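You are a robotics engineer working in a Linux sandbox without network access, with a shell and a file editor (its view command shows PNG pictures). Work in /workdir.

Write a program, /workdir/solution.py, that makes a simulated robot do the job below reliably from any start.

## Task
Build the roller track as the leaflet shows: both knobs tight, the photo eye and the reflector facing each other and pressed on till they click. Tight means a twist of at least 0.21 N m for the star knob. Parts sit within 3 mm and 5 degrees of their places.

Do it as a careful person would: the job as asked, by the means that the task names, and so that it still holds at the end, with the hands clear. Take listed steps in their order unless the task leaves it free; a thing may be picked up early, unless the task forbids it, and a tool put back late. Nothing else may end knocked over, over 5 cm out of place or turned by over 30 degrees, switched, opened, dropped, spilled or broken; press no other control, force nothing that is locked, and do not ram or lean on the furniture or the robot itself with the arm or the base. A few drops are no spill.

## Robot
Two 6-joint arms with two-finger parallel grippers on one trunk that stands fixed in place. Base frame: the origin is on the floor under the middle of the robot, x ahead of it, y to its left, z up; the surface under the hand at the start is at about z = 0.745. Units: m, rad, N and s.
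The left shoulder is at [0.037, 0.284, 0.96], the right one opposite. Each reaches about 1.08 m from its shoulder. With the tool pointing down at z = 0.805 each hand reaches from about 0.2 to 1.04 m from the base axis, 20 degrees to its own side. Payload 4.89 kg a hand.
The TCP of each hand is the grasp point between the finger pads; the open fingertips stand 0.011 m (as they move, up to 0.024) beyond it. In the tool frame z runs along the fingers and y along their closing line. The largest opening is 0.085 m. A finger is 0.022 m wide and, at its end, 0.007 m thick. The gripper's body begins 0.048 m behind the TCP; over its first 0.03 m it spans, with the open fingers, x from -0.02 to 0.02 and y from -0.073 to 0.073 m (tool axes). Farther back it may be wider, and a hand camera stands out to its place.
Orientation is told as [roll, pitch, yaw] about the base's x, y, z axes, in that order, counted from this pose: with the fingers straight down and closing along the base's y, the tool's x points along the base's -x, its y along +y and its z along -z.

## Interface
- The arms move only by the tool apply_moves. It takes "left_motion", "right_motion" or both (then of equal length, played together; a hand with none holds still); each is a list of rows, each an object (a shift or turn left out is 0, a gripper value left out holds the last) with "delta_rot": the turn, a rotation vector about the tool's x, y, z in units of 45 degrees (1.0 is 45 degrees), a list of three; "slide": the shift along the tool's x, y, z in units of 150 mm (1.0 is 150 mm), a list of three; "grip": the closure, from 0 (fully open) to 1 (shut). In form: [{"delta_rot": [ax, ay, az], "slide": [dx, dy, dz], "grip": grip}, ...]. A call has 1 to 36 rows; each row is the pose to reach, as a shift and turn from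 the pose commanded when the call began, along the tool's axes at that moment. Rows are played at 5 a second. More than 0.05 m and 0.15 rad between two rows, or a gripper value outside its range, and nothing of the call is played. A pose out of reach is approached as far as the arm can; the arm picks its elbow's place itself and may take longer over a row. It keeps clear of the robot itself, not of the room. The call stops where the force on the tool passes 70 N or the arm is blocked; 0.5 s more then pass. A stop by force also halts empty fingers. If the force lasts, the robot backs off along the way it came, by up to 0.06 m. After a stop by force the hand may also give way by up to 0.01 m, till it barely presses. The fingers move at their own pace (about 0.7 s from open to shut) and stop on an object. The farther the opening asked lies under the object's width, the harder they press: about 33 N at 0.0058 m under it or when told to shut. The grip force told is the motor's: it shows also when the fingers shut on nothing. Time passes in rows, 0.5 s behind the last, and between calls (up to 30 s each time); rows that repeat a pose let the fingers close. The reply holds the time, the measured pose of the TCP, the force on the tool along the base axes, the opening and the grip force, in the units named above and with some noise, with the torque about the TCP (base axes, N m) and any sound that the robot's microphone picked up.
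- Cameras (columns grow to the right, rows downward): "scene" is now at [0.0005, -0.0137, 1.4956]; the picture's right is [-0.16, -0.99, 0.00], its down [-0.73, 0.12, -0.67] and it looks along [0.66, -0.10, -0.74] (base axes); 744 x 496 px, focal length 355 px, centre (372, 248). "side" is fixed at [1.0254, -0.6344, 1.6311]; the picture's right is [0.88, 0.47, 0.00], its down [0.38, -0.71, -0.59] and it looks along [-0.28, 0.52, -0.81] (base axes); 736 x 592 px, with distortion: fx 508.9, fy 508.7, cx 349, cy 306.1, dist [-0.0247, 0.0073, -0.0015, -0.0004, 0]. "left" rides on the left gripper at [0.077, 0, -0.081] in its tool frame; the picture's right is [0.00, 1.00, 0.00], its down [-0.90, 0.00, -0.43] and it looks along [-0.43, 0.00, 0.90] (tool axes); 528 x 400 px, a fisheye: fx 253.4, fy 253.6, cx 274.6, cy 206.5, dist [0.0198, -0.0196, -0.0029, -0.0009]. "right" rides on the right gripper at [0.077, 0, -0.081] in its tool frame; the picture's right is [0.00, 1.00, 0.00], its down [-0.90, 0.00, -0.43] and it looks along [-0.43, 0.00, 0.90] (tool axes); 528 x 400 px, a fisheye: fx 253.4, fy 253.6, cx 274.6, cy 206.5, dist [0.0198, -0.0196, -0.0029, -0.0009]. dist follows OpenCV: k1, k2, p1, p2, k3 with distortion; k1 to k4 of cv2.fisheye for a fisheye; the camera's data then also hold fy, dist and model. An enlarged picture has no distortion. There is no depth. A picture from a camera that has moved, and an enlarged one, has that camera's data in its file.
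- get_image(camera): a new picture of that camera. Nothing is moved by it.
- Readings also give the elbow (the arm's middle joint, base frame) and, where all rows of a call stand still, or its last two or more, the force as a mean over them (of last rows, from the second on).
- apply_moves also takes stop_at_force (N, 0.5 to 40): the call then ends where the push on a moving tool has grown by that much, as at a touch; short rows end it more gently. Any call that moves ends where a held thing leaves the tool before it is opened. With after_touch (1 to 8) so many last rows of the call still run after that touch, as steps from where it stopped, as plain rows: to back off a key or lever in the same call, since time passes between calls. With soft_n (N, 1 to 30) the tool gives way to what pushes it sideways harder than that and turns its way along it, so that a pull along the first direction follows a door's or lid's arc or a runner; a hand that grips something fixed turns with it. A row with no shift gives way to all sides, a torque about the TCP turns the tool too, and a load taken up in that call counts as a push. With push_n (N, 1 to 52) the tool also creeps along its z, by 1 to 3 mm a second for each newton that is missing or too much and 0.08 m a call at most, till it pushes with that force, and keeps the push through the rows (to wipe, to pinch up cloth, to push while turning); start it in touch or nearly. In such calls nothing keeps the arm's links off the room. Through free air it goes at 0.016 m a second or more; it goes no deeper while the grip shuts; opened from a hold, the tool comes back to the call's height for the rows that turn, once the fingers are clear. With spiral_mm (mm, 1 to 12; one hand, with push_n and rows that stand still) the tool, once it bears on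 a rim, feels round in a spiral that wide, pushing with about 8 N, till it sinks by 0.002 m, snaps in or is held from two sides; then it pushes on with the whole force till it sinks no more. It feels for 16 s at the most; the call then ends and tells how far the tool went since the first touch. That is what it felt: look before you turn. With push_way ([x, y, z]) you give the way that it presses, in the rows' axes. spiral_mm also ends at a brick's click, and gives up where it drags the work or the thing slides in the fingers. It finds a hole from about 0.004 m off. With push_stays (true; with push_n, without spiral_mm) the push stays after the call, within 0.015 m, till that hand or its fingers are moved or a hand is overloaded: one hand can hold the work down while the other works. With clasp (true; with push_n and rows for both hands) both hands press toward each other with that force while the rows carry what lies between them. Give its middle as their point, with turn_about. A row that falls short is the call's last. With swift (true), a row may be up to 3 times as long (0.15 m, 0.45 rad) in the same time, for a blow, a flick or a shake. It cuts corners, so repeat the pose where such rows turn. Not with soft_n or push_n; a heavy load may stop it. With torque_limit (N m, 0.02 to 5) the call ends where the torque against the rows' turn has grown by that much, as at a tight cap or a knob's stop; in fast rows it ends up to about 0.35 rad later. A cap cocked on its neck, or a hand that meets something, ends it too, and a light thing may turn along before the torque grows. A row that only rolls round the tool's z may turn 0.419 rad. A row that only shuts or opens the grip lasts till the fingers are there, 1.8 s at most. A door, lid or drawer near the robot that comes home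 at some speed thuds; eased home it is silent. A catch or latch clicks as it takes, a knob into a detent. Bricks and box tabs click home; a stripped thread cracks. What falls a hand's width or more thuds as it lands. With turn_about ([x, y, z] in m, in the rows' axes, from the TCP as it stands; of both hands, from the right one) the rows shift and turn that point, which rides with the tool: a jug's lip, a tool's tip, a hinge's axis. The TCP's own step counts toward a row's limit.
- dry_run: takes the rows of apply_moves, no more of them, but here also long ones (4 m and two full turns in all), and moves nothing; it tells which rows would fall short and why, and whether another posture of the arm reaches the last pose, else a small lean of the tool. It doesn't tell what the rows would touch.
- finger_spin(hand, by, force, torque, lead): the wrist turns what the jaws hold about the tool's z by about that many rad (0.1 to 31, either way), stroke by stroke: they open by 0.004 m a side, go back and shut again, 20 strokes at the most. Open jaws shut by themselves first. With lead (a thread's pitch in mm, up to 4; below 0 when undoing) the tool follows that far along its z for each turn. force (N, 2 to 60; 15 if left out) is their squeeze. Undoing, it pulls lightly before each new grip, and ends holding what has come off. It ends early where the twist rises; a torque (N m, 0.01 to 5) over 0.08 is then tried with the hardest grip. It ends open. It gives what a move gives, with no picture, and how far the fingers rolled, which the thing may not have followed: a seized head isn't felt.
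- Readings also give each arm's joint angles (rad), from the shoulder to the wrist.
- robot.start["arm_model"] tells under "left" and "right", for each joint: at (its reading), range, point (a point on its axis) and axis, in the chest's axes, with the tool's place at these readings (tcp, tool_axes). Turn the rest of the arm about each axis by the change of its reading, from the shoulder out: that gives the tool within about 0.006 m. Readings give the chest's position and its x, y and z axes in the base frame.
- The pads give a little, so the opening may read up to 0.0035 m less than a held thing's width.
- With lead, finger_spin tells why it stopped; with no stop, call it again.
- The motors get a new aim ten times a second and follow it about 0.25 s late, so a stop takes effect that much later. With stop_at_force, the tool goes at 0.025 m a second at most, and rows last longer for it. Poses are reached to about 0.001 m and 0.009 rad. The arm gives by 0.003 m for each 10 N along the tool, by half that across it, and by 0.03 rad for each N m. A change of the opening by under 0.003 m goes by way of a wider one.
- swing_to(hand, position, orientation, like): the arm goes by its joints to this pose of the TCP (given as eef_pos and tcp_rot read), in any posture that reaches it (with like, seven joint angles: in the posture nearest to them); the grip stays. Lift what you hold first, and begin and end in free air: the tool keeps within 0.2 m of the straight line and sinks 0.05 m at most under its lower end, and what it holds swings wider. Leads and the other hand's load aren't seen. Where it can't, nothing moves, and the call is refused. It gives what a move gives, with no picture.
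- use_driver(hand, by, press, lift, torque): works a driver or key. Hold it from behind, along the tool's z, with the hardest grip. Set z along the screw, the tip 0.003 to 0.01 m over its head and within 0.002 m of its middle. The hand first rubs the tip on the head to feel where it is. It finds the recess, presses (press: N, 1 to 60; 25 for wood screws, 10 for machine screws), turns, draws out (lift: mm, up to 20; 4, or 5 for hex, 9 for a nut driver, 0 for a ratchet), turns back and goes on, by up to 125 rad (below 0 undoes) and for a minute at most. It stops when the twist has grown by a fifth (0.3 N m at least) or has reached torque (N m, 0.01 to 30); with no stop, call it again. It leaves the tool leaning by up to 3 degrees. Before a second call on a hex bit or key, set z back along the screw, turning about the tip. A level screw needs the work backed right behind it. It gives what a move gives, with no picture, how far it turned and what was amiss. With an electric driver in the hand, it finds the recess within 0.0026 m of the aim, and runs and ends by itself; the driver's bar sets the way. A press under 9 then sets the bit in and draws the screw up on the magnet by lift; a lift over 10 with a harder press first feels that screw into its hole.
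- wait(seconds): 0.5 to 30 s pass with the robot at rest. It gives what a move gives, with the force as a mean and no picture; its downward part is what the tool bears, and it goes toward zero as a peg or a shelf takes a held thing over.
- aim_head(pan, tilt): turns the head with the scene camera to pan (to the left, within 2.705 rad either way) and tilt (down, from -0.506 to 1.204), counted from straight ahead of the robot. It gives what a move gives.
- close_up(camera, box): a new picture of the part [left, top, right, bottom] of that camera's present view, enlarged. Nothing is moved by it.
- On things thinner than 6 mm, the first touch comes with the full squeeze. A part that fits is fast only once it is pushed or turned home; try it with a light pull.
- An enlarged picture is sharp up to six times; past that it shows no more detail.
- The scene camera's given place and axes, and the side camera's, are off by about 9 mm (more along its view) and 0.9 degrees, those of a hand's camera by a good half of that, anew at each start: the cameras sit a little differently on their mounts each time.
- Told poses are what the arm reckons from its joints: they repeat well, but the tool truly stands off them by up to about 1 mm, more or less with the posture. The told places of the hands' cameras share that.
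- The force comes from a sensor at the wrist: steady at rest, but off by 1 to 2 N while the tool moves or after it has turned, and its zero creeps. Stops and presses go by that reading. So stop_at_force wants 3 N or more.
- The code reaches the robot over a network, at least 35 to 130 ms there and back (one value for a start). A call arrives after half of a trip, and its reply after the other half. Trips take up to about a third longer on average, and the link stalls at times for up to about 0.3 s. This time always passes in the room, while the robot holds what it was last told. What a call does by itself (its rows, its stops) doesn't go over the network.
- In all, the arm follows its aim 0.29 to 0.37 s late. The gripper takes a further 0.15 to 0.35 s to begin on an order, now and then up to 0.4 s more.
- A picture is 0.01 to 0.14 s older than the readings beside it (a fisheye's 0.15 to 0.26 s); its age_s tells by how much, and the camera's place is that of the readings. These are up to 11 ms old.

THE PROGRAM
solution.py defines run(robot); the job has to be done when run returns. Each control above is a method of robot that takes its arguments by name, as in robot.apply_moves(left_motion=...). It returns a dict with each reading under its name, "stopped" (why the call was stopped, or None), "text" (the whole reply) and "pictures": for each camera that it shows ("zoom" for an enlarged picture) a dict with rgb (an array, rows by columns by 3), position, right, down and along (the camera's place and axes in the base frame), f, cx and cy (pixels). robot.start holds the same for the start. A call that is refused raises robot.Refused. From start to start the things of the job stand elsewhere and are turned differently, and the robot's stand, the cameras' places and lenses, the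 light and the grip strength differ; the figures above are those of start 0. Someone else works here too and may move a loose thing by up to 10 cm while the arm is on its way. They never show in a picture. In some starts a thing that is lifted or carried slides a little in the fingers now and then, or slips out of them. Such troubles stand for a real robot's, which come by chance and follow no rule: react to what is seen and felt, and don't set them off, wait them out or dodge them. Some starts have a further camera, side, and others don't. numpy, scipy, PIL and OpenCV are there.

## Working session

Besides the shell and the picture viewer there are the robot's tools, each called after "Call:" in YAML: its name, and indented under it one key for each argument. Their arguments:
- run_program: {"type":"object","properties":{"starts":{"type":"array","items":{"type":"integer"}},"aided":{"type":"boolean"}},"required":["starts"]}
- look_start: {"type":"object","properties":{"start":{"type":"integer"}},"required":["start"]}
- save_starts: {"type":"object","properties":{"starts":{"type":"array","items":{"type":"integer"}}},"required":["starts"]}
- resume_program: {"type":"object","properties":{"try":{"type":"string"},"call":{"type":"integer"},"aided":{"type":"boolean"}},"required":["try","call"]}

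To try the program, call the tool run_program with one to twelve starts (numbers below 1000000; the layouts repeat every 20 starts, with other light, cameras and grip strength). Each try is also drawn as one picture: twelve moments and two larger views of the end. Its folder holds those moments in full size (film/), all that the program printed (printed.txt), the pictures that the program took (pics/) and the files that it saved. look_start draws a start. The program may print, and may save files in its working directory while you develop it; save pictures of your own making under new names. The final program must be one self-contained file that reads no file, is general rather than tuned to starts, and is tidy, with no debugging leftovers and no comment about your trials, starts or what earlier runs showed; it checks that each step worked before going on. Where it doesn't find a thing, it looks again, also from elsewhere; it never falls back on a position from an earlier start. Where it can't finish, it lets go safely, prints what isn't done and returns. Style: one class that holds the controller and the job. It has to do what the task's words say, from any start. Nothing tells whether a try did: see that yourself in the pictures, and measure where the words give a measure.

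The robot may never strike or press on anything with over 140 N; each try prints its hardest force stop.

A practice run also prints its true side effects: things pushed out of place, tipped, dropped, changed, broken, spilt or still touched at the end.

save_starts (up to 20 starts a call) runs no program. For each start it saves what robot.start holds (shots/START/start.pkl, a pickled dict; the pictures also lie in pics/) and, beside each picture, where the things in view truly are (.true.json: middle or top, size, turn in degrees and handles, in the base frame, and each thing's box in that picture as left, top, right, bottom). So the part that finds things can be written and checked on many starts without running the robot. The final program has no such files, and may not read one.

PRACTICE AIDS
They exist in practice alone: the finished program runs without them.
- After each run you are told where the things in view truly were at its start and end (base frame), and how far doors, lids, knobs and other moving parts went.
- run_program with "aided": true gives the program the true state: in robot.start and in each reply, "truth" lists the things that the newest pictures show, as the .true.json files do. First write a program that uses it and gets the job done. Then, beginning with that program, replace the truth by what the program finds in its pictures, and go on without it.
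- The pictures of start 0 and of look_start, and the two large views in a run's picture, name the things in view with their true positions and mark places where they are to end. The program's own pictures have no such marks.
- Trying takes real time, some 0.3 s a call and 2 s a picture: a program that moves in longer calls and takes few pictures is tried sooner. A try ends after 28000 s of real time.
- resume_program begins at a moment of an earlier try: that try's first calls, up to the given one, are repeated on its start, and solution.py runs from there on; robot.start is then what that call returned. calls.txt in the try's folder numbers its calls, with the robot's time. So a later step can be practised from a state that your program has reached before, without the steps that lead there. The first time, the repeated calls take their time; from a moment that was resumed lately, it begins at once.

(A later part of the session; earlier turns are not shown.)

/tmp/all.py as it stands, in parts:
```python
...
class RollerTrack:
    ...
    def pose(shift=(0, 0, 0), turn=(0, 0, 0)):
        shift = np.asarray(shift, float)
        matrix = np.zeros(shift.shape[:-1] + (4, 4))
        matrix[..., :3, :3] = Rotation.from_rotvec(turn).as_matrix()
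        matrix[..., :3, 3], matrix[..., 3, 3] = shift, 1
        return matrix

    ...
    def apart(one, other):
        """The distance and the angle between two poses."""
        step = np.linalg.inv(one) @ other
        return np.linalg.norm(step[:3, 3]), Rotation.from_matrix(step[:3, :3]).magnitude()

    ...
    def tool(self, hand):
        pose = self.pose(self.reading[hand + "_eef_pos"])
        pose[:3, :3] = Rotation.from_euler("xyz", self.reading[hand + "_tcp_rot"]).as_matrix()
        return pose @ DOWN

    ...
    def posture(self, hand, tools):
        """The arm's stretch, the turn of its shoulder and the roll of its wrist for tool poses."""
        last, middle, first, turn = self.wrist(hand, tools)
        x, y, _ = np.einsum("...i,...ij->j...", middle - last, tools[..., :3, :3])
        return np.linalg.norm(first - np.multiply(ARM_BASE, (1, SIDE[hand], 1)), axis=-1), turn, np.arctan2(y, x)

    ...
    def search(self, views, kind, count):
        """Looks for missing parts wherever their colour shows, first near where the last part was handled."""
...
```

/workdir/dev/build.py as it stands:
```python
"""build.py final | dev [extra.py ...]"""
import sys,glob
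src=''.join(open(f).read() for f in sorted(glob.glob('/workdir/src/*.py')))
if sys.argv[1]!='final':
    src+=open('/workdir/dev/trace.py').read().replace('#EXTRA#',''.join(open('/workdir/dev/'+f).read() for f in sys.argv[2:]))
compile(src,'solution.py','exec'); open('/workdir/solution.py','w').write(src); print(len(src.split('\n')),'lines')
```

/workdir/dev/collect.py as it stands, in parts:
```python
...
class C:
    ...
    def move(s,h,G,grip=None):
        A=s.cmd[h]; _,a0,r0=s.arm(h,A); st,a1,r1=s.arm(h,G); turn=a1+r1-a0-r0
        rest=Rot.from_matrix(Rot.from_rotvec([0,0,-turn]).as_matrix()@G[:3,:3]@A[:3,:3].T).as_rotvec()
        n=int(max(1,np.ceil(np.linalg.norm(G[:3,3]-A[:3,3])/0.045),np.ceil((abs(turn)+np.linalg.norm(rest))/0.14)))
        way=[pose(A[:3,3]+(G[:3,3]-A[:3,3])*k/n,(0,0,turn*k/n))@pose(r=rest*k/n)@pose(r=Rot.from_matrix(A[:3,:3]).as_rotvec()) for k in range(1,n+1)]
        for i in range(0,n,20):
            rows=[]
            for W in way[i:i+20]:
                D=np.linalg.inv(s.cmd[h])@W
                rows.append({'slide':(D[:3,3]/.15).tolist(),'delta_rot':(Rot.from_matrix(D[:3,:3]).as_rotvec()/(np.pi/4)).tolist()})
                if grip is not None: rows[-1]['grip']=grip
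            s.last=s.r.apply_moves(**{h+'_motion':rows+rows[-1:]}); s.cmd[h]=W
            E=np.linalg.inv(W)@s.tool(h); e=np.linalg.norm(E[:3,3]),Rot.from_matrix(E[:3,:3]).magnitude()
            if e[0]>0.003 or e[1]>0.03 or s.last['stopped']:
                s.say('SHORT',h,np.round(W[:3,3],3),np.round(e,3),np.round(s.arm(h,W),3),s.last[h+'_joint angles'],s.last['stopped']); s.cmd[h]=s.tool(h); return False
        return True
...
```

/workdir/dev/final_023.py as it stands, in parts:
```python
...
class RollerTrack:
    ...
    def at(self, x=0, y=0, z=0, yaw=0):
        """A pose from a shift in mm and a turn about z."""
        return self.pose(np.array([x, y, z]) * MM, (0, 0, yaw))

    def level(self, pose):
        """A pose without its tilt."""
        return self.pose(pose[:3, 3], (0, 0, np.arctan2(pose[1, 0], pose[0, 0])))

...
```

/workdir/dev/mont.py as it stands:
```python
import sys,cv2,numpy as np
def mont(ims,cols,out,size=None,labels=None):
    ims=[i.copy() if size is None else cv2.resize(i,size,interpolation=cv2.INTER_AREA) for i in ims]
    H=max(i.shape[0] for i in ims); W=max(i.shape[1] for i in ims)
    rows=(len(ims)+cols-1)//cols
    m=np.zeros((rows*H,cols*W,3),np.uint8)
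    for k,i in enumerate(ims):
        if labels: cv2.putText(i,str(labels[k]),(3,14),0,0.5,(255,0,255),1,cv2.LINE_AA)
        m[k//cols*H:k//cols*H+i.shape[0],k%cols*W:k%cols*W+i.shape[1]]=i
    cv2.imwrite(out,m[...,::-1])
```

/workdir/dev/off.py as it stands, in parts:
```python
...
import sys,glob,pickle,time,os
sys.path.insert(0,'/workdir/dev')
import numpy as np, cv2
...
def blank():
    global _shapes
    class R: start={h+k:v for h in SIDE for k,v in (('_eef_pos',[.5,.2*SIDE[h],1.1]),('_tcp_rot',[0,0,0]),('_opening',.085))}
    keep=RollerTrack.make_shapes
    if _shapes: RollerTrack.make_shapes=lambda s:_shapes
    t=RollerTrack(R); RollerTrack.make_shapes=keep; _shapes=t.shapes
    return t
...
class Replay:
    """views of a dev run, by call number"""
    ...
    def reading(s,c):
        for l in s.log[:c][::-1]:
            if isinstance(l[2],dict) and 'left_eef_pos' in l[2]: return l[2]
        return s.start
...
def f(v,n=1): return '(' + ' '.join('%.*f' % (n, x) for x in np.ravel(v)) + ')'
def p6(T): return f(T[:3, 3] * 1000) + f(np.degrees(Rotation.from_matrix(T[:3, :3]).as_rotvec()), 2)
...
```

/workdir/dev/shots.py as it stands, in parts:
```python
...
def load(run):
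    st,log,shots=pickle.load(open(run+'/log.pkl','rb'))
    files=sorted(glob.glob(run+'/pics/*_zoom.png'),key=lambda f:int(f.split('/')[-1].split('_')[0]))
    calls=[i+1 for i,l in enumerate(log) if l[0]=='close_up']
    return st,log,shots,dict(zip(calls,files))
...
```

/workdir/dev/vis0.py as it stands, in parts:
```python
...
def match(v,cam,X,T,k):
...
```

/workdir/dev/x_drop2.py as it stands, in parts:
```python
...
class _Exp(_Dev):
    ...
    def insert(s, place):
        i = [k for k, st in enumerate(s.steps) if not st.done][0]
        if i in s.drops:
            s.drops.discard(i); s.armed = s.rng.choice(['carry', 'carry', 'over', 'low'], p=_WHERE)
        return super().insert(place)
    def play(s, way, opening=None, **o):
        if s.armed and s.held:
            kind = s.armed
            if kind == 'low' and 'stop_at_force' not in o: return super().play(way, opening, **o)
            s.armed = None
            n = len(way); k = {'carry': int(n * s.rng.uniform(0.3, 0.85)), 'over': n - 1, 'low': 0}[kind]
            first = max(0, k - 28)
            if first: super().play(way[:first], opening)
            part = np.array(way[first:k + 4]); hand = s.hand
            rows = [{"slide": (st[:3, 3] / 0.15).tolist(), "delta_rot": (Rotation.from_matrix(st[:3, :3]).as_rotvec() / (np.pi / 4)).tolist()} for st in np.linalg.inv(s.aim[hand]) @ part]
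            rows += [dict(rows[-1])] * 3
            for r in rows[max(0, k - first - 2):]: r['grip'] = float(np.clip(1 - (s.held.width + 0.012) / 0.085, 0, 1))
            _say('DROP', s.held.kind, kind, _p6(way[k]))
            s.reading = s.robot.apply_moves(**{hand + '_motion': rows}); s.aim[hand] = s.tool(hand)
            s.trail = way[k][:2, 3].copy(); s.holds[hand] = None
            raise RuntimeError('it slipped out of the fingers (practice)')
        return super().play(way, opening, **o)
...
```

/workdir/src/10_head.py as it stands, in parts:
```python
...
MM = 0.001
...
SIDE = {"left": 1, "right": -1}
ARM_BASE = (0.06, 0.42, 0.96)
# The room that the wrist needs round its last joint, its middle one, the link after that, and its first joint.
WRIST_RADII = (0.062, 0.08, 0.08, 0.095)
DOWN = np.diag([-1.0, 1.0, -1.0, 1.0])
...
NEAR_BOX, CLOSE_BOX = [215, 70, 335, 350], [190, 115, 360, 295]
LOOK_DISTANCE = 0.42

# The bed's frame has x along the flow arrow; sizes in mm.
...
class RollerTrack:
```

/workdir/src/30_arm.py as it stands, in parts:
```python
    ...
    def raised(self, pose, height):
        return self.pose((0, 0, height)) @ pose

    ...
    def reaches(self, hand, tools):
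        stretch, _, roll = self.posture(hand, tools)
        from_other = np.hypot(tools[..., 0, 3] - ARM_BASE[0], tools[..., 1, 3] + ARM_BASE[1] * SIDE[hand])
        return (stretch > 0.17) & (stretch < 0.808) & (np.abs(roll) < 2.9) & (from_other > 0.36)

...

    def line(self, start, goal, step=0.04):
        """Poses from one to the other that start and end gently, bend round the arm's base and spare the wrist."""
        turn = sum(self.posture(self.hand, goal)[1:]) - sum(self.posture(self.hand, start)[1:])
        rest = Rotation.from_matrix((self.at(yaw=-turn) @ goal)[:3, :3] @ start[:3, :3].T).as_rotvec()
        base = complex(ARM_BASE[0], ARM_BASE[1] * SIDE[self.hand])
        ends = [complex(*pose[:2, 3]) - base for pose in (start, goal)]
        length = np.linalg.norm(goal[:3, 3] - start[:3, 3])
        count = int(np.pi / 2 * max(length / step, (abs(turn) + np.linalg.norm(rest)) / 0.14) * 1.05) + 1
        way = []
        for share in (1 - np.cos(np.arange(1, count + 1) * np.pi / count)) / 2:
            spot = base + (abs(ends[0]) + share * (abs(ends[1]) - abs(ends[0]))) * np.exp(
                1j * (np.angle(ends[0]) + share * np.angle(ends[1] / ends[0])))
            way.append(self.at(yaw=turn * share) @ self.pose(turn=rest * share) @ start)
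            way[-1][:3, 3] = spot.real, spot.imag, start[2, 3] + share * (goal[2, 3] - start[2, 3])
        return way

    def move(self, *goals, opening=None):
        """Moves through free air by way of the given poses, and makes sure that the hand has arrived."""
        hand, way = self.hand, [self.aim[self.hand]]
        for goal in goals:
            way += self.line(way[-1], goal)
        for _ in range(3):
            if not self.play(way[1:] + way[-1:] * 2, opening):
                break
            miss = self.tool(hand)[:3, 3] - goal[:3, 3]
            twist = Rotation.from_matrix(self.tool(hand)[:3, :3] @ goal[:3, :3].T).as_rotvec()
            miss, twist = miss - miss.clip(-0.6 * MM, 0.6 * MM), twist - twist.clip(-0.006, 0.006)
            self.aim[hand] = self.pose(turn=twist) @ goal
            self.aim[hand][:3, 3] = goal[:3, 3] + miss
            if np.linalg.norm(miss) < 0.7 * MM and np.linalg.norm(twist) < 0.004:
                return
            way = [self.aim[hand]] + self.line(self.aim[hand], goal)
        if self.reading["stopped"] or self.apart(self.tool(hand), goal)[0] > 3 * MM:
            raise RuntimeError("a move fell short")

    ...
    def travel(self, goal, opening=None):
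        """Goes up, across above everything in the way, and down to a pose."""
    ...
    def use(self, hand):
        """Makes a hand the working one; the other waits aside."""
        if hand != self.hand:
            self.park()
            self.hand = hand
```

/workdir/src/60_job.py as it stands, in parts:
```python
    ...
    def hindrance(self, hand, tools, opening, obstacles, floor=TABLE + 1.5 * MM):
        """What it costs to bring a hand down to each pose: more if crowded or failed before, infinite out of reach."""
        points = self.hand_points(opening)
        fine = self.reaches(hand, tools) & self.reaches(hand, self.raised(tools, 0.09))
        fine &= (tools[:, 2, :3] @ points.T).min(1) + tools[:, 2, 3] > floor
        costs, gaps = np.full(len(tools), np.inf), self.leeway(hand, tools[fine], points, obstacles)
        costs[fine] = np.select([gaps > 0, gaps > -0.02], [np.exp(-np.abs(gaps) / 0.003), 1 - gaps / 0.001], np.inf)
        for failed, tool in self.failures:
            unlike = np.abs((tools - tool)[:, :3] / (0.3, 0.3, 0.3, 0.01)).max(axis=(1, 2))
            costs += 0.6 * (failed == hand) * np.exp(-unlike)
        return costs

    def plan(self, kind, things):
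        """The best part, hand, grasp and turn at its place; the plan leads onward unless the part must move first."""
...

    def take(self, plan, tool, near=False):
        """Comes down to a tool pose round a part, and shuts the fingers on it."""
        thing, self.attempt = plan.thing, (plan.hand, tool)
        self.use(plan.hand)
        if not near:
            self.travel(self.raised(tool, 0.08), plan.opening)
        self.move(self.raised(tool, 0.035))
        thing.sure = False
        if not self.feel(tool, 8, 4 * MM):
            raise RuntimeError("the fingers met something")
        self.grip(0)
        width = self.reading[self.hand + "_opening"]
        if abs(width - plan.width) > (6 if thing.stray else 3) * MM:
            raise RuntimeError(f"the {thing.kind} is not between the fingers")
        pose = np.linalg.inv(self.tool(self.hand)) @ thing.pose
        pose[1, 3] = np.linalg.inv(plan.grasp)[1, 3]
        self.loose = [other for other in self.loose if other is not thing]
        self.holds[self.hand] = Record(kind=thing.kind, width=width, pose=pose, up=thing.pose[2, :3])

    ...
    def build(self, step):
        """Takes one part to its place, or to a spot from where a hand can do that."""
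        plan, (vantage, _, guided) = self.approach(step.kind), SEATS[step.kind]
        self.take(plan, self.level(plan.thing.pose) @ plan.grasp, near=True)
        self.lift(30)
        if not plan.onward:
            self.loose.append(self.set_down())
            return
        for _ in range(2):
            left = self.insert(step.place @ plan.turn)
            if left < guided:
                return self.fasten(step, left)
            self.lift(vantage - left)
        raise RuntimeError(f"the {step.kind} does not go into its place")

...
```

```bash
cd /workdir; cat > /tmp/t5.py <<'EOF'
import glob,re,pickle,numpy as np
for d in sorted(glob.glob('/workdir/runs/0[12]*')):
    try: L=open(d+'/dev.txt').read().split('\n')
    except FileNotFoundError: continue
    for i,l in enumerate(L):
        if l.startswith('! advance') and 'slipped' in l and 'practice' not in l:
            j=i
            while j>0 and not L[j].startswith('> take'): j-=1
            k=j
            while k>0 and not L[k].startswith('> advance'): k-=1
            calls=[x for x in L[j:i] if re.match(r'\s*#\d+',x)]
            g=[n for n,x in enumerate(calls) if re.search(r' g([1-9]\d+)',x)]
            last=calls[-1]; 
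            m=re.search(r'#(\d+) \w\s+(\{.*?\})?\s*\((.*?)\)',last); m0=re.search(r'\((.*?)\)',calls[g[0]]) if g else None
            print(d[-11:],L[k].split()[2],'call',m.group(1),'n after grip',len(calls)-1-(g[0] if g else 0),'saf' if m.group(2) else '', 'from',m0 and m0.group(1),'at',m.group(3), re.search(r' o\S+ g\S+',calls[g[0]]).group(0) if g else '')
EOF
python3 /tmp/t5.py | cut -c1-170
```

```text
016_start55 rail call 167 n after grip 1 saf from 588.5 -302.1 30.5 at 588.5 -302.2 59.6  o16.0 g21
016_start55 eye call 269 n after grip 2  from 371.3 -0.3 33.8 at 372.0 -0.3 153.9  o22.0 g22
016_start56 knob call 738 n after grip 2  from 630.9 0.4 28.3 at 574.4 -51.2 135.4  o31.5 g37
016_start58 roller call 74 n after grip 2  from 372.6 -42.2 26.0 at 607.5 63.0 116.9  o23.5 g43
017_start61 frame call 127 n after grip 2  from 691.2 -457.5 38.0 at 682.3 -413.5 129.0  o16.1 g42
017_start61 roller call 185 n after grip 2  from 454.2 99.5 28.0 at 411.5 -81.2 92.1  o23.1 g42
017_start61 stop call 360 n after grip 2  from 771.7 -58.7 54.1 at 677.6 -82.2 142.8  o19.5 g43
017_start63 frame call 260 n after grip 2  from 390.2 43.6 38.2 at 462.8 16.0 135.6  o15.9 g20
017_start65 roller call 184 n after grip 2  from 448.2 326.3 25.7 at 536.2 228.3 115.1  o23.3 g26
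017_start65 rail call 392 n after grip 2  from 645.4 -168.7 29.2 at 653.7 -7.1 135.3  o15.9 g27
017_start65 rail call 451 n after grip 2  from 664.0 -391.9 29.7 at 696.3 -145.9 133.5  o15.9 g26
017_start66 roller call 148 n after grip 1 saf from 419.4 148.6 26.6 at 419.1 148.7 51.2  o23.7 g34
017_start66 knob call 331 n after grip 2  from 726.0 -29.7 27.8 at 725.2 -26.0 132.8  o31.7 g34
017_start66 knob call 412 n after grip 2  from 685.9 -104.5 27.5 at 681.8 -59.1 135.0  o31.7 g34
019_start71 roller call 199 n after grip 1 saf from 735.6 195.3 30.9 at 735.5 195.4 60.8  o23.7 g26
019_start76 reflector call 637 n after grip 2  from 711.9 72.2 34.5 at 656.4 73.0 155.2  o22.0 g26
019_start79 frame call 60 n after grip 2  from 601.1 -237.6 38.1 at 542.8 7.9 137.6  o15.9 g21
019_start79 stop call 267 n after grip 7  from 710.3 -49.3 275.4 at 374.1 -16.4 204.5  o20.1 g21
019_start79 stop call 307 n after grip 2  from 284.2 -82.7 25.5 at 285.0 -82.3 250.8  o52.8 g21
019_start79 eye call 648 n after grip 1 saf from 734.1 -150.0 34.3 at 734.5 -149.7 61.0  o21.9 g21
020_start80 frame call 45 n after grip 1 saf from 793.3 -298.2 37.9 at 793.3 -298.3 67.7  o16.0 g22
020_start80 roller call 174 n after grip 2  from 786.5 186.7 31.7 at 780.1 163.2 106.5  o23.6 g22
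020_start80 stop call 225 n after grip 1 saf from 755.5 -152.3 54.2 at 754.5 -152.3 85.0  o20.1 g22
020_start81 frame call 67 n after grip 2  from 688.7 -458.7 38.0 at 687.7 -450.5 127.8  o16.0 g37
020_start81 frame call 106 n after grip 2  from 696.8 -459.2 38.1 at 697.1 -457.0 128.4  o16.0 g36
020_start81 roller call 210 n after grip 2  from 811.5 170.1 27.2 at 783.4 129.3 131.0  o23.6 g37
020_start82 roller call 115 n after grip 1 saf from 522.5 458.2 27.2 at 522.7 458.1 56.8  o23.1 g44
020_start87 roller call 101 n after grip 2  from 544.3 133.6 26.5 at 542.5 123.7 131.6  o23.2 g33
020_start87 roller call 256 n after grip 1 saf from 738.5 257.2 35.0 at 738.8 257.4 64.7  o23.7 g32
020_start87 roller call 423 n after grip 2  from 609.8 243.5 32.9 at 600.9 222.0 108.0  o23.7 g33
020_start89 stop call 204 n after grip 2  from 772.5 62.9 53.5 at 773.0 63.1 89.2  o19.5 g37
020_start91 roller call 125 n after grip 1 saf from 735.7 194.7 31.5 at 735.5 194.7 60.0  o23.7 g41
020_start91 roller call 166 n after grip 2  from 755.3 186.1 30.6 at 739.0 146.5 103.6  o23.7 g41
020_start91 rail call 265 n after grip 2  from 462.8 -387.5 29.6 at 519.8 -223.8 126.1  o16.0 g40
020_start91 rail call 358 n after grip 2  from 389.2 193.1 30.3 at 391.0 191.9 135.4  o16.0 g42
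020_start91 rail call 396 n after grip 2  from 393.4 194.8 29.6 at 402.3 183.0 134.2  o16.0 g41
020_start91 knob call 469 n after grip 2  from 388.1 -78.5 27.8 at 407.2 -95.1 134.3  o31.4 g41
025_start98 roller call 136 n after grip 1 saf from 805.1 119.1 28.4 at 805.2 119.2 59.0  o23.2 g23
```

```bash
cd /workdir; cat > /tmp/t6.py <<'EOF'
import sys; sys.path.insert(0,'/workdir/dev')
from off import *
t=blank()
def rows(R,c):
    l=R.log[c-1]; hand=[k for k in l[1] if 'motion' in k][0].split('_')[0]
    t.reading=R.reading(c-1); A=t.tool(hand)
    W=np.array([A@t.pose(np.array(r['slide'])*.15,np.array(r['delta_rot'])*np.pi/4) for r in l[1][hand+'_motion']])
    t.reading=l[2]; return hand,W,t.tool(hand),l[2]
R=Replay('025_start98')
for c in (259,260,261,336,337,338):
    if R.log[c-1][0]!='apply_moves': continue
    hand,W,got,r=rows(R,c)
    print(c,hand,len(W),'got',p6(got),'want',p6(W[-1]),r['stopped'],r[hand+'_joint angles'], r['text'][-150:].replace('\n','|'))
    print('   ',[f(t.posture(hand,w),2) for w in W[::5]])
# how often does a chunk end away from its aim, over all logs
for d in sorted(glob.glob('/workdir/runs/02[05]_*')+glob.glob('/workdir/runs/019_*')):
    if not os.path.exists(d+'/log.pkl'): continue
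    R=Replay(os.path.basename(d)); worst=[]
    for c,l in enumerate(R.log,1):
        if l[0]!='apply_moves' or not isinstance(l[2],dict): continue
        hand,W,got,r=rows(R,c); s,_,roll=t.posture(hand,W)
        if s.max()>0.812 or np.abs(roll).max()>2.95: worst.append('%d:%.3f/%.2f/%.0f'%(c,s.max(),np.abs(roll).max(),1000*t.apart(W[-1],got)[0]))
    print(os.path.basename(d),' '.join(worst))
EOF
OMP_NUM_THREADS=1 python3 /tmp/t6.py 2>&1 | cut -c1-420
```

```text
260 left 36 got (862.7 422.1 1071.9)(35.36 -169.45 1.38) want (862.4 421.9 1072.3)(35.54 -169.43 1.54) None [-0.176, 0.953, 0.0, 0.312, 1.145, 1.552, 0.234] ]|chest position: [0.0001, 0.0002, 0.96]|chest axes: [[1.0, 0.0, -0.0002], [0.0, 1.0, -0.0001], [0.0002, 0.0001, 1.0]]|head pan, tilt: [-0.035, 0.906]
    ['(0.73 0.68 2.46)', '(0.73 0.66 2.40)', '(0.73 0.63 2.24)', '(0.73 0.58 1.97)', '(0.74 0.50 1.62)', '(0.76 0.41 1.20)', '(0.78 0.30 0.73)', '(0.81 0.18 0.24)']
261 left 36 got (867.6 367.4 1071.3)(3.23 -172.45 -0.56) want (787.6 -54.7 1069.5)(-173.93 -31.06 -23.29) None [-0.096, 1.098, 0.0, 0.021, 0.99, 1.588, -0.058] |chest position: [-0.0001, 0.0001, 0.96]|chest axes: [[1.0, -0.0001, 0.0], [0.0001, 1.0, -0.0001], [0.0, 0.0001, 1.0]]|head pan, tilt: [-0.035, 0.906]
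    ['(0.81 0.15 0.14)', '(0.83 0.01 -0.35)', '(0.84 -0.12 -0.82)', '(0.83 -0.24 -1.26)', '(0.82 -0.34 -1.65)', '(0.80 -0.41 -1.98)', '(0.79 -0.45 -2.21)', '(0.79 -0.47 -2.33)']
337 left 36 got (830.8 221.7 1072.6)(-9.05 -172.04 -3.27) want (830.2 221.3 1071.7)(-9.02 -171.65 -3.04) None [0.093, 0.953, 0.0, 0.307, 1.124, 1.604, -0.01] 2.967, -2.967]|chest position: [-0.0001, 0.0001, 0.96]|chest axes: [[1.0, 0.0, 0.0], [0.0, 1.0, 0.0], [0.0, 0.0, 1.0]]|head pan, tilt: [-0.035, 0.906]
    ['(0.70 0.28 2.46)', '(0.71 0.27 2.39)', '(0.71 0.25 2.21)', '(0.72 0.21 1.90)', '(0.73 0.16 1.50)', '(0.75 0.09 1.03)', '(0.78 0.01 0.51)', '(0.81 -0.09 -0.01)']
338 left 36 got (828.2 170.7 1071.9)(-51.11 -164.18 -6.66) want (784.9 -58.1 1045.8)(175.33 28.28 24.92) None [0.175, 1.091, 0.0, 0.038, 1.002, 1.663, -0.421] 3.491]|chest position: [-0.0, 0.0, 0.96]|chest axes: [[1.0, -0.0001, -0.0001], [0.0001, 1.0, 0.0], [0.0001, 0.0, 1.0]]|head pan, tilt: [-0.035, 0.906]
    ['(0.81 -0.11 -0.11)', '(0.82 -0.22 -0.63)', '(0.82 -0.31 -1.12)', '(0.81 -0.38 -1.56)', '(0.79 -0.43 -1.93)', '(0.78 -0.46 -2.20)', '(0.78 -0.47 -2.34)', '(0.77 -0.47 -2.37)']
019_start68 
019_start69 
019_start71 
019_start73 525:0.834/2.36/30 526:0.817/2.36/1 593:0.838/2.45/40 594:0.817/2.45/2 712:0.841/2.40/42 713:0.816/2.40/2 779:0.839/2.36/42 780:0.817/2.36/1 855:0.841/2.49/47 856:0.817/2.49/1
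019_start74 
019_start76 683:0.822/1.62/2 684:0.838/2.38/73 686:0.817/0.90/1 693:0.815/2.45/1 694:0.812/2.45/1 841:0.835/2.46/36 842:0.817/2.46/1 915:0.839/2.45/41 916:0.817/2.45/1 996:0.841/2.50/42 997:0.817/2.50/2 1078:0.838/2.46/35 1079:0.817/2.47/1 1157:0.835/2.45/30 1158:0.817/2.45/2
019_start79 
020_start80 
020_start81 43:0.819/2.46/2 45:0.814/2.46/1
020_start82 
020_start83 
020_start84 
020_start85 
020_start86 171:0.814/0.70/1 172:0.813/0.70/1
020_start87 
020_start88 
020_start90 
020_start91 258:0.814/2.41/1 259:0.815/0.95/1 261:0.813/0.95/0
025_start112 479:0.833/1.43/71 481:0.817/0.92/0
025_start115 368:0.818/0.58/0 373:0.872/1.47/159 375:0.824/0.90/210 377:0.817/0.90/1 391:0.873/1.47/165 393:0.824/0.90/216 395:0.817/0.90/0
025_start116 300:0.868/1.15/91 302:0.823/0.90/141 304:0.817/0.91/0
025_start117 
025_start98 261:0.835/2.33/430 262:0.817/0.06/1 263:0.858/0.06/66 264:0.817/0.35/1 338:0.823/2.37/234 339:0.817/0.42/1 340:0.859/0.42/67 341:0.816/0.70/2 635:0.814/0.67/1
025_start99 502:0.827/2.64/15 503:0.817/2.64/1
```

```bash
cd /workdir; tail -qn1 runs/025_*/dev.txt; python3 - <<'EOF'
def sub(path, old, new):
    s=open(path).read()
    assert s.count(old)==1, (path, old, s.count(old))
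    open(path,'w').write(s.replace(old,new))
sub('src/10_head.py','ARM_BASE = (0.06, 0.42, 0.96)\n','ARM_BASE, STRETCH = (0.06, 0.42, 0.96), (0.17, 0.808)\n')
a='src/30_arm.py'
sub(a,'return (stretch > 0.17) & (stretch < 0.808) & (np.abs(roll) < 2.9) & (from_other > 0.36)',
      'return (stretch > STRETCH[0]) & (stretch < STRETCH[1]) & (np.abs(roll) < 2.9) & (from_other > 0.36)')
s=open(a).read()
i=s.index('    def line('); j=s.index('    def move(')
s=s[:i]+'''    def line(self, start, goal, step=0.04):
        """Poses from one to the other that start and end gently, bend round the arm's base and stay within reach."""
        turn = sum(self.posture(self.hand, goal)[1:]) - sum(self.posture(self.hand, start)[1:])
        rest = Rotation.from_matrix((self.at(yaw=-turn) @ goal)[:3, :3] @ start[:3, :3].T).as_rotvec()
        base = complex(ARM_BASE[0], ARM_BASE[1] * SIDE[self.hand])
        near, far = (complex(*pose[:2, 3]) - base for pose in (start, goal))
        length = np.linalg.norm(goal[:3, 3] - start[:3, 3]) + 0.2 * np.linalg.norm(rest)
        count = int(np.pi / 2 * max(length / step, (abs(turn) + np.linalg.norm(rest)) / 0.14) * 1.05) + 1
        shares = (1 - np.cos(np.arange(1, count + 1) * np.pi / count)) / 2
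        way = np.array([self.at(yaw=turn * share) @ self.pose(turn=rest * share) @ start for share in shares])
        radii = abs(near) + shares * (abs(far) - abs(near))
        for _ in range(4):
            spots = base + radii * np.exp(1j * (np.angle(near) + shares * np.angle(far / near)))
            way[:, :3, 3] = np.c_[spots.real, spots.imag, start[2, 3] + shares * (goal[2, 3] - start[2, 3])]
            radii -= np.maximum(self.posture(self.hand, way)[0] - STRETCH[1] - 4 * MM, 0)
        return list(way)

'''+s[j:]
open(a,'w').write(s)
j='src/60_job.py'
sub(j,'''    def take(self, plan, tool, near=False):
        """Comes down to a tool pose round a part, and shuts the fingers on it."""
        thing, self.attempt = plan.thing, (plan.hand, tool)
        self.use(plan.hand)
        if not near:
            self.travel(self.raised(tool, 0.08), plan.opening)
        self.move(self.raised(tool, 0.035))
''','''    def take(self, plan, tool):
        """Feels its way down to a tool pose round a part, and shuts the fingers on it."""
        thing, self.attempt = plan.thing, (plan.hand, tool)
        self.use(plan.hand)
        self.travel(self.raised(tool, HOVER), plan.opening)
''')
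sub(j,'self.take(plan, self.level(plan.thing.pose) @ plan.grasp, near=True)','self.take(plan, self.level(plan.thing.pose) @ plan.grasp)')
sub(j,'self.reaches(hand, self.raised(tools, 0.09))','self.reaches(hand, self.raised(tools, HOVER))')
sub('src/10_head.py','LOOK_DISTANCE = 0.42\n','LOOK_DISTANCE, HOVER = 0.42, 0.09\n')
EOF
cat > /tmp/t7.py <<'EOF'
import sys; sys.path.insert(0,'/workdir/dev')
from off import *
import importlib.util
spec=importlib.util.spec_from_file_location('old','/workdir/dev/final_023.py'); old=importlib.util.module_from_spec(spec); spec.loader.exec_module(old)
t=blank(); o=old.RollerTrack.__new__(old.RollerTrack); o.__dict__.update(t.__dict__)
rng=np.random.default_rng(1)
for lean in (0,0.44,1.05):
    worst=[0,0,0,0,0,0]; n=0; bad=0; tight=0
    while n<1500:
        t.hand=o.hand=h=('left','right')[n%2]
        P=[t.pose(rng.uniform((.25,-.55,.78),(1,.55,1.15)),(0,0,rng.uniform(-3.2,3.2)))@t.pose(turn=(0,lean*rng.choice((-1,-.5,0,1)),0))@DOWN for _ in range(2)]
        if not all(t.reaches(h,p) for p in P): continue
        n+=1; W=np.array([P[0]]+t.line(*P)); V=np.array([P[0]]+o.line(*P))
        st=np.linalg.inv(W[:-1])@W[1:]
        s,_,roll=t.posture(h,W)
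        vals=[np.linalg.norm(st[:,:3,3],axis=1).max(),Rotation.from_matrix(st[:,:3,:3]).magnitude().max(),s.max(),np.abs(W[-1]-P[1]).max(),np.abs(roll).max(),np.abs(W-V).max() if lean==0 else 0]
        worst=np.maximum(worst,vals); bad+=vals[0]>0.05; tight+=s.min()<0.15
    print(lean,'step, turn, stretch, end error, roll, vs old',f(worst,4),'too long',bad,'too folded',tight)
EOF
OMP_NUM_THREADS=1 python3 /tmp/t7.py
```

```text
real 3461 s cpu 401 s calls 582 rss 443
real 3359 s cpu 396 s calls 551 rss 477
real 3079 s cpu 260 s calls 483 rss 446
real 3915 s cpu 470 s calls 858 rss 446
real 4374 s cpu 578 s calls 797 rss 440
real 3572 s cpu 536 s calls 618 rss 426
0 step, turn, stretch, end error, roll, vs old (0.0439 0.1333 0.8079 0.0000 2.8992 0.0000) too long 0 too folded 0
0.44 step, turn, stretch, end error, roll, vs old (0.0439 0.1332 0.8121 0.0000 2.8981 0.0000) too long 0 too folded 0
1.05 step, turn, stretch, end error, roll, vs old (0.0485 0.1331 0.8122 0.0000 3.1313 0.0000) too long 0 too folded 8
```

```bash
cd /workdir; python3 dev/build.py dev; cat /tmp/mon.sh
```

```text
1521 lines
for i in $(seq 1 400); do echo "$(date +%T) $(free -m | awk '/Mem/{print $3}') | $(ps -eo rss --sort=-rss | head -14 | awk 'NR>1{printf "%d ", $1/1024}')"; sleep 15; done
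```

Call:
run_program:
  starts: [100,101,103,106,109,110,118]
  aided: true

```text
start 100: the program ran to its end; ended at 1102 s after 269 calls; force stops 0; side effects: none; picture: runs/026_start100/film.png
truly, at the start (base frame, m): track bed middle [0.609, -0.053, 0.788], turned -80.0 degrees; side frame middle [0.672, -0.247, 0.762], turned 3.0 degrees; guide rail middle [0.779, -0.355, 0.754], turned -6.0 degrees; side frame middle [0.793, -0.298, 0.762], turned -4.0 degrees; guide rail middle [0.699, -0.483, 0.754], turned -158.0 degrees; conveyor roller middle [0.644, 0.34, 0.757], turned -84.0 degrees; conveyor roller middle [0.683, 0.182, 0.763], turned 2.0 degrees; conveyor roller middle [0.735, 0.184, 0.763], turned 2.0 degrees; conveyor roller middle [0.787, 0.186, 0.763], turned 2.0 degrees; conveyor roller middle [0.875, 0.286, 0.757], turned 165.0 degrees; end stop middle [0.755, -0.152, 0.771], turned -10.0 degrees; star knob middle [0.757, 0.012, 0.753], turned 167.0 degrees; star knob middle [0.86, -0.156, 0.753], turned 152.0 degrees; photo eye middle [0.845, -0.042, 0.76], turned 4.0 degrees; reflector middle [0.843, 0.074, 0.76], turned 78.0 degrees; roller cradle middle [0.735, 0.184, 0.755], turned -88.0 degrees
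truly, at the end (base frame, m): track bed middle [0.609, -0.053, 0.788], turned -81.0 degrees; side frame middle [0.654, -0.046, 0.78], turned 99.0 degrees; guide rail middle [0.654, -0.046, 0.806], turned 99.0 degrees; side frame middle [0.563, -0.061, 0.78], turned 99.0 degrees; guide rail middle [0.563, -0.061, 0.806], turned 100.0 degrees; conveyor roller middle [0.591, 0.05, 0.791], turned -81.0 degrees; conveyor roller middle [0.605, -0.033, 0.791], turned -80.0 degrees; conveyor roller middle [0.612, -0.074, 0.791], turned -81.0 degrees; conveyor roller middle [0.618, -0.115, 0.791], turned -81.0 degrees; conveyor roller middle [0.598, 0.009, 0.791], turned 99.0 degrees; end stop middle [0.626, -0.157, 0.789], turned -81.0 degrees; star knob middle [0.584, -0.187, 0.823], turned -97.0 degrees; star knob middle [0.675, -0.172, 0.823], turned 36.0 degrees; photo eye middle [0.545, 0.066, 0.83], turned -80.0 degrees; reflector middle [0.632, 0.081, 0.83], turned -81.0 degrees

start 101: the program ran to its end; ended at 1548 s after 387 calls; force stops 0; side effects: none; picture: runs/026_start101/film.png
truly, at the start (base frame, m): track bed middle [0.494, -0.109, 0.788], turned 9.0 degrees; side frame middle [0.69, -0.458, 0.762], turned 165.0 degrees; guide rail middle [0.619, -0.299, 0.754], turned 0.0 degrees; side frame middle [0.668, -0.247, 0.762], turned 0.0 degrees; guide rail middle [0.662, -0.369, 0.754], turned -6.0 degrees; conveyor roller middle [0.628, 0.061, 0.757], turned 37.0 degrees; conveyor roller middle [0.553, 0.451, 0.757], turned 71.0 degrees; conveyor roller middle [0.454, 0.1, 0.757], turned 53.0 degrees; conveyor roller middle [0.441, 0.166, 0.757], turned -81.0 degrees; conveyor roller middle [0.813, 0.168, 0.76],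 turned 9.0 degrees; end stop middle [0.771, -0.058, 0.771], turned -147.0 degrees; star knob middle [0.799, 0.075, 0.753], turned 160.0 degrees; star knob middle [0.738, 0.076, 0.753], turned -42.0 degrees; photo eye middle [0.535, 0.164, 0.76], turned -31.0 degrees; reflector middle [0.957, 0.275, 0.76], turned 127.0 degrees; roller cradle middle [0.686, 0.258, 0.755], turned -90.0 degrees
truly, at the end (base frame, m): track bed middle [0.494, -0.109, 0.788], turned 9.0 degrees; side frame middle [0.487, -0.064, 0.78], turned 10.0 degrees; guide rail middle [0.502, -0.154, 0.806], turned -171.0 degrees; side frame middle [0.502, -0.154, 0.78], turned -171.0 degrees; guide rail middle [0.487, -0.063, 0.806], turned -170.0 degrees; conveyor roller middle [0.39, -0.126, 0.791], turned 10.0 degrees; conveyor roller middle [0.557, -0.099, 0.791], turned 9.0 degrees; conveyor roller middle [0.433, -0.119, 0.791], turned 9.0 degrees; conveyor roller middle [0.474, -0.112, 0.791], turned 9.0 degrees; conveyor roller middle [0.515, -0.106, 0.791], turned 9.0 degrees; end stop middle [0.598, -0.092, 0.789], turned -171.0 degrees; star knob middle [0.628, -0.133, 0.823], turned 134.0 degrees; star knob middle [0.613, -0.042, 0.823], turned -64.0 degrees; photo eye middle [0.375, -0.172, 0.83], turned 9.0 degrees; reflector middle [0.361, -0.086, 0.83], turned 9.0 degrees; fuse box middle [0.561, -0.815, 0.748], turned -88.0 degrees
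frame: a move fell short
frame: a move fell short
roller: it slipped out of the fingers

start 103: the program ran to its end; ended at 1110 s after 267 calls; force stops 0; side effects: none; picture: runs/026_start103/film.png
truly, at the start (base frame, m): track bed middle [0.52, -0.006, 0.788], turned -89.0 degrees; side frame middle [0.582, -0.199, 0.762], turned 1.0 degrees; guide rail middle [0.551, -0.296, 0.754], turned -180.0 degrees; side frame middle [0.56, -0.239, 0.762], turned -2.0 degrees; guide rail middle [0.709, -0.437, 0.754], turned 135.0 degrees; conveyor roller middle [0.323, 0.138, 0.757], turned 113.0 degrees; conveyor roller middle [0.39, 0.303, 0.759], turned 68.0 degrees; conveyor roller middle [0.566, 0.287, 0.761], turned 59.0 degrees; conveyor roller middle [0.788, 0.276, 0.757], turned 80.0 degrees; conveyor roller middle [0.772, 0.376, 0.757], turned 119.0 degrees; end stop middle [0.651, 0.034, 0.771], turned 6.0 degrees; star knob middle [0.64, -0.087, 0.753], turned -58.0 degrees; star knob middle [0.707, 0.032, 0.753], turned 10.0 degrees; photo eye middle [0.656, 0.133, 0.76], turned 32.0 degrees; reflector middle [0.415, 0.126, 0.76], turned 118.0 degrees; roller cradle middle [0.534, 0.29, 0.755], turned -93.0 degrees
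truly, at the end (base frame, m): track bed middle [0.52, -0.006, 0.788], turned -89.0 degrees; side frame middle [0.474, -0.008, 0.78], turned 91.0 degrees; guide rail middle [0.474, -0.008, 0.806], turned -89.0 degrees; side frame middle [0.566, -0.006, 0.78], turned 91.0 degrees; guide rail middle [0.566, -0.006, 0.806], turned -89.0 degrees; conveyor roller middle [0.518, 0.098, 0.791], turned 91.0 degrees; conveyor roller middle [0.519, 0.014, 0.791], turned -89.0 degrees; conveyor roller middle [0.521, -0.07, 0.791], turned -89.0 degrees; conveyor roller middle [0.52, -0.028, 0.791], turned -89.0 degrees; conveyor roller middle [0.519, 0.056, 0.791], turned 91.0 degrees; end stop middle [0.522, -0.112, 0.789], turned -89.0 degrees; star knob middle [0.568, -0.134, 0.823], turned 103.0 degrees; star knob middle [0.476, -0.135, 0.823], turned 126.0 degrees; photo eye middle [0.474, 0.121, 0.83], turned -89.0 degrees; reflector middle [0.562, 0.122, 0.83], turned -89.0 degrees; fuse box middle [0.461, -0.815, 0.748], turned -88.0 degrees

start 106: the program ran to its end; ended at 1925 s after 486 calls; force stops 0; side effects: none; picture: runs/026_start106/film.png
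truly, at the start (base frame, m): track bed middle [0.536, 0.061, 0.788], turned 81.0 degrees; side frame middle [0.598, -0.152, 0.762], turned 1.0 degrees; guide rail middle [0.694, -0.258, 0.754], turned 0.0 degrees; side frame middle [0.585, -0.201, 0.762], turned -2.0 degrees; guide rail middle [0.655, -0.367, 0.754], turned 171.0 degrees; conveyor roller middle [0.318, 0.264, 0.757], turned -154.0 degrees; conveyor roller middle [0.739, 0.392, 0.757], turned 115.0 degrees; conveyor roller middle [0.586, 0.308, 0.763], turned 0.0 degrees; conveyor roller middle [0.638, 0.308, 0.763], turned 0.0 degrees; conveyor roller middle [0.725, 0.277, 0.757], turned 180.0 degrees; end stop middle [0.708, 0.062, 0.771], turned 44.0 degrees; star knob middle [0.726, -0.03, 0.753], turned 53.0 degrees; star knob middle [0.688, -0.102, 0.753], turned 158.0 degrees; photo eye middle [0.39, 0.207, 0.76], turned -153.0 degrees; reflector middle [0.671, 0.208, 0.76], turned 15.0 degrees; roller cradle middle [0.586, 0.308, 0.755], turned -90.0 degrees
truly, at the end (base frame, m): track bed middle [0.536, 0.061, 0.788], turned 81.0 degrees; side frame middle [0.582, 0.053, 0.78], turned -99.0 degrees; guide rail middle [0.581, 0.053, 0.806], turned -99.0 degrees; side frame middle [0.491, 0.068, 0.78], turned -99.0 degrees; guide rail middle [0.491, 0.068, 0.806], turned 81.0 degrees; conveyor roller middle [0.526, -0.003, 0.791], turned -99.0 degrees; conveyor roller middle [0.519, -0.044, 0.791], turned -99.0 degrees; conveyor roller middle [0.533, 0.039, 0.791], turned 81.0 degrees; conveyor roller middle [0.54, 0.081, 0.791], turned 80.0 degrees; conveyor roller middle [0.546, 0.122, 0.791], turned -99.0 degrees; end stop middle [0.553, 0.164, 0.789], turned 81.0 degrees; star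 knob middle [0.511, 0.195, 0.823], turned -125.0 degrees; star knob middle [0.602, 0.18, 0.823], turned -151.0 degrees; photo eye middle [0.558, -0.072, 0.83], turned 81.0 degrees; reflector middle [0.471, -0.058, 0.83], turned 81.0 degrees; fuse box middle [0.461, -0.765, 0.748], turned -88.0 degrees
rail: a move fell short
knob: the knob does not get fast
knob: the fingers met something
knob: it slipped out of the fingers

start 109: the program ran to its end; ended at 1075 s after 273 calls; force stops 0; side effects: none; picture: runs/026_start109/film.png
truly, at the start (base frame, m): track bed middle [0.464, -0.042, 0.788], turned 49.0 degrees; side frame middle [0.643, -0.245, 0.762], turned 177.0 degrees; guide rail middle [0.631, -0.356, 0.754], turned 0.0 degrees; side frame middle [0.607, -0.296, 0.762], turned -1.0 degrees; guide rail middle [0.634, -0.433, 0.754], turned 164.0 degrees; conveyor roller middle [0.406, 0.192, 0.757], turned 176.0 degrees; conveyor roller middle [0.584, 0.208, 0.763], turned 0.0 degrees; conveyor roller middle [0.832, 0.256, 0.757], turned -64.0 degrees; conveyor roller middle [0.851, 0.304, 0.757], turned -45.0 degrees; conveyor roller middle [0.687, 0.211, 0.761], turned -82.0 degrees; end stop middle [0.773, 0.062, 0.771], turned -177.0 degrees; star knob middle [0.706, 0.094, 0.753], turned 54.0 degrees; star knob middle [0.677, -0.117, 0.753], turned 34.0 degrees; photo eye middle [0.661, 0.335, 0.76], turned 67.0 degrees; reflector middle [0.661, -0.02, 0.76], turned 62.0 degrees; roller cradle middle [0.636, 0.208, 0.755], turned -90.0 degrees
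truly, at the end (base frame, m): track bed middle [0.464, -0.042, 0.788], turned 49.0 degrees; side frame middle [0.429, -0.012, 0.78], turned 49.0 degrees; guide rail middle [0.429, -0.012, 0.806], turned -131.0 degrees; side frame middle [0.499, -0.073, 0.78], turned -131.0 degrees; guide rail middle [0.498, -0.073, 0.806], turned 49.0 degrees; conveyor roller middle [0.395, -0.121, 0.791], turned -131.0 degrees; conveyor roller middle [0.423, -0.089, 0.791], turned 49.0 degrees; conveyor roller middle [0.506, 0.005, 0.791], turned 49.0 degrees; conveyor roller middle [0.478, -0.026, 0.791], turned 49.0 degrees; conveyor roller middle [0.451, -0.058, 0.791], turned 49.0 degrees; end stop middle [0.533, 0.037, 0.789], turned -131.0 degrees; star knob middle [0.583, 0.024, 0.823], turned 71.0 degrees; star knob middle [0.513, 0.084, 0.823], turned 50.0 degrees; photo eye middle [0.413, -0.168, 0.83], turned 49.0 degrees; reflector middle [0.346, -0.11, 0.83], turned 49.0 degrees; fuse box middle [0.511, -0.865, 0.748], turned -88.0 degrees

start 110: the program ran to its end; ended at 1094 s after 289 calls; force stops 0; side effects: none; picture: runs/026_start110/film.png
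truly, at the start (base frame, m): track bed middle [0.411, -0.104, 0.788], turned -7.0 degrees; side frame middle [0.6, -0.231, 0.762], turned 3.0 degrees; guide rail middle [0.497, -0.366, 0.754], turned -2.0 degrees; side frame middle [0.584, -0.299, 0.762], turned -178.0 degrees; guide rail middle [0.64, -0.44, 0.754], turned 15.0 degrees; conveyor roller middle [0.495, 0.078, 0.757], turned -120.0 degrees; conveyor roller middle [0.534, 0.208, 0.763], turned 0.0 degrees; conveyor roller middle [0.371, 0.221, 0.757], turned 6.0 degrees; conveyor roller middle [0.64, 0.231, 0.761], turned -102.0 degrees; conveyor roller middle [0.631, 0.339, 0.757], turned -42.0 degrees; end stop middle [0.744, 0.152, 0.771], turned -5.0 degrees; star knob middle [0.667, -0.012, 0.753], turned 61.0 degrees; star knob middle [0.679, -0.157, 0.753], turned -136.0 degrees; photo eye middle [0.33, 0.065, 0.76], turned 175.0 degrees; reflector middle [0.594, 0.031, 0.76], turned 54.0 degrees; roller cradle middle [0.586, 0.208, 0.755], turned -90.0 degrees
truly, at the end (base frame, m): track bed middle [0.411, -0.104, 0.788], turned -7.0 degrees; side frame middle [0.416, -0.059, 0.78], turned 173.0 degrees; guide rail middle [0.404, -0.151, 0.806], turned 173.0 degrees; side frame middle [0.405, -0.15, 0.78], turned -7.0 degrees; guide rail middle [0.416, -0.059, 0.806], turned -7.0 degrees; conveyor roller middle [0.306, -0.091, 0.791], turned 173.0 degrees; conveyor roller middle [0.431, -0.107, 0.791], turned -7.0 degrees; conveyor roller middle [0.348, -0.096, 0.791], turned -7.0 degrees; conveyor roller middle [0.473, -0.113, 0.791], turned 173.0 degrees; conveyor roller middle [0.39, -0.102, 0.791], turned -7.0 degrees; end stop middle [0.514, -0.118, 0.789], turned -7.0 degrees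; star knob middle [0.543, -0.074, 0.823], turned 21.0 degrees; star knob middle [0.532, -0.166, 0.823], turned -177.0 degrees; photo eye middle [0.278, -0.132, 0.83], turned -6.0 degrees; reflector middle [0.289, -0.045, 0.83], turned -7.0 degrees; fuse box middle [0.461, -0.865, 0.748], turned -88.0 degrees

start 118: the program ran to its end; ended at 1125 s after 298 calls; force stops 0; side effects: none; picture: runs/026_start118/film.png
truly, at the start (base frame, m): track bed middle [0.655, -0.031, 0.788], turned -90.0 degrees; side frame middle [0.706, -0.227, 0.762], turned 4.0 degrees; guide rail middle [0.685, -0.351, 0.754], turned 1.0 degrees; side frame middle [0.736, -0.296, 0.762], turned -4.0 degrees; guide rail middle [0.732, -0.421, 0.754], turned 176.0 degrees; conveyor roller middle [0.536, 0.276, 0.757], turned -85.0 degrees; conveyor roller middle [0.373, -0.043, 0.757], turned -160.0 degrees; conveyor roller middle [0.686, 0.208, 0.763], turned 0.0 degrees; conveyor roller middle [0.922, 0.26, 0.757], turned -19.0 degrees; conveyor roller middle [0.817, 0.13, 0.757], turned -45.0 degrees; end stop middle [0.81, 0.036, 0.771], turned 105.0 degrees; star knob middle [0.797, -0.062, 0.753], turned 164.0 degrees; star knob middle [0.772, -0.154, 0.753], turned 44.0 degrees; photo eye middle [0.845, -0.132, 0.76], turned -46.0 degrees; reflector middle [0.708, 0.306, 0.76], turned -69.0 degrees; roller cradle middle [0.686, 0.208, 0.755], turned -90.0 degrees
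truly, at the end (base frame, m): track bed middle [0.654, -0.031, 0.788], turned -90.0 degrees; side frame middle [0.701, -0.032, 0.78], turned 90.0 degrees; guide rail middle [0.701, -0.032, 0.806], turned 90.0 degrees; side frame middle [0.609, -0.031, 0.78], turned 90.0 degrees; guide rail middle [0.608, -0.03, 0.806], turned -90.0 degrees; conveyor roller middle [0.655, 0.032, 0.791], turned -90.0 degrees; conveyor roller middle [0.655, 0.074, 0.791], turned 90.0 degrees; conveyor roller middle [0.654, -0.094, 0.791], turned -91.0 degrees; conveyor roller middle [0.655, -0.01, 0.791], turned -90.0 degrees; conveyor roller middle [0.655, -0.052, 0.791], turned 89.0 degrees; end stop middle [0.654, -0.136, 0.789], turned 90.0 degrees; star knob middle [0.608, -0.159, 0.823], turned 41.0 degrees; star knob middle [0.7, -0.16, 0.823], turned -78.0 degrees; photo eye middle [0.611, 0.097, 0.83], turned -90.0 degrees; reflector middle [0.699, 0.097, 0.83], turned -91.0 degrees; fuse box middle [0.561, -0.865, 0.748], turned -88.0 degrees
```

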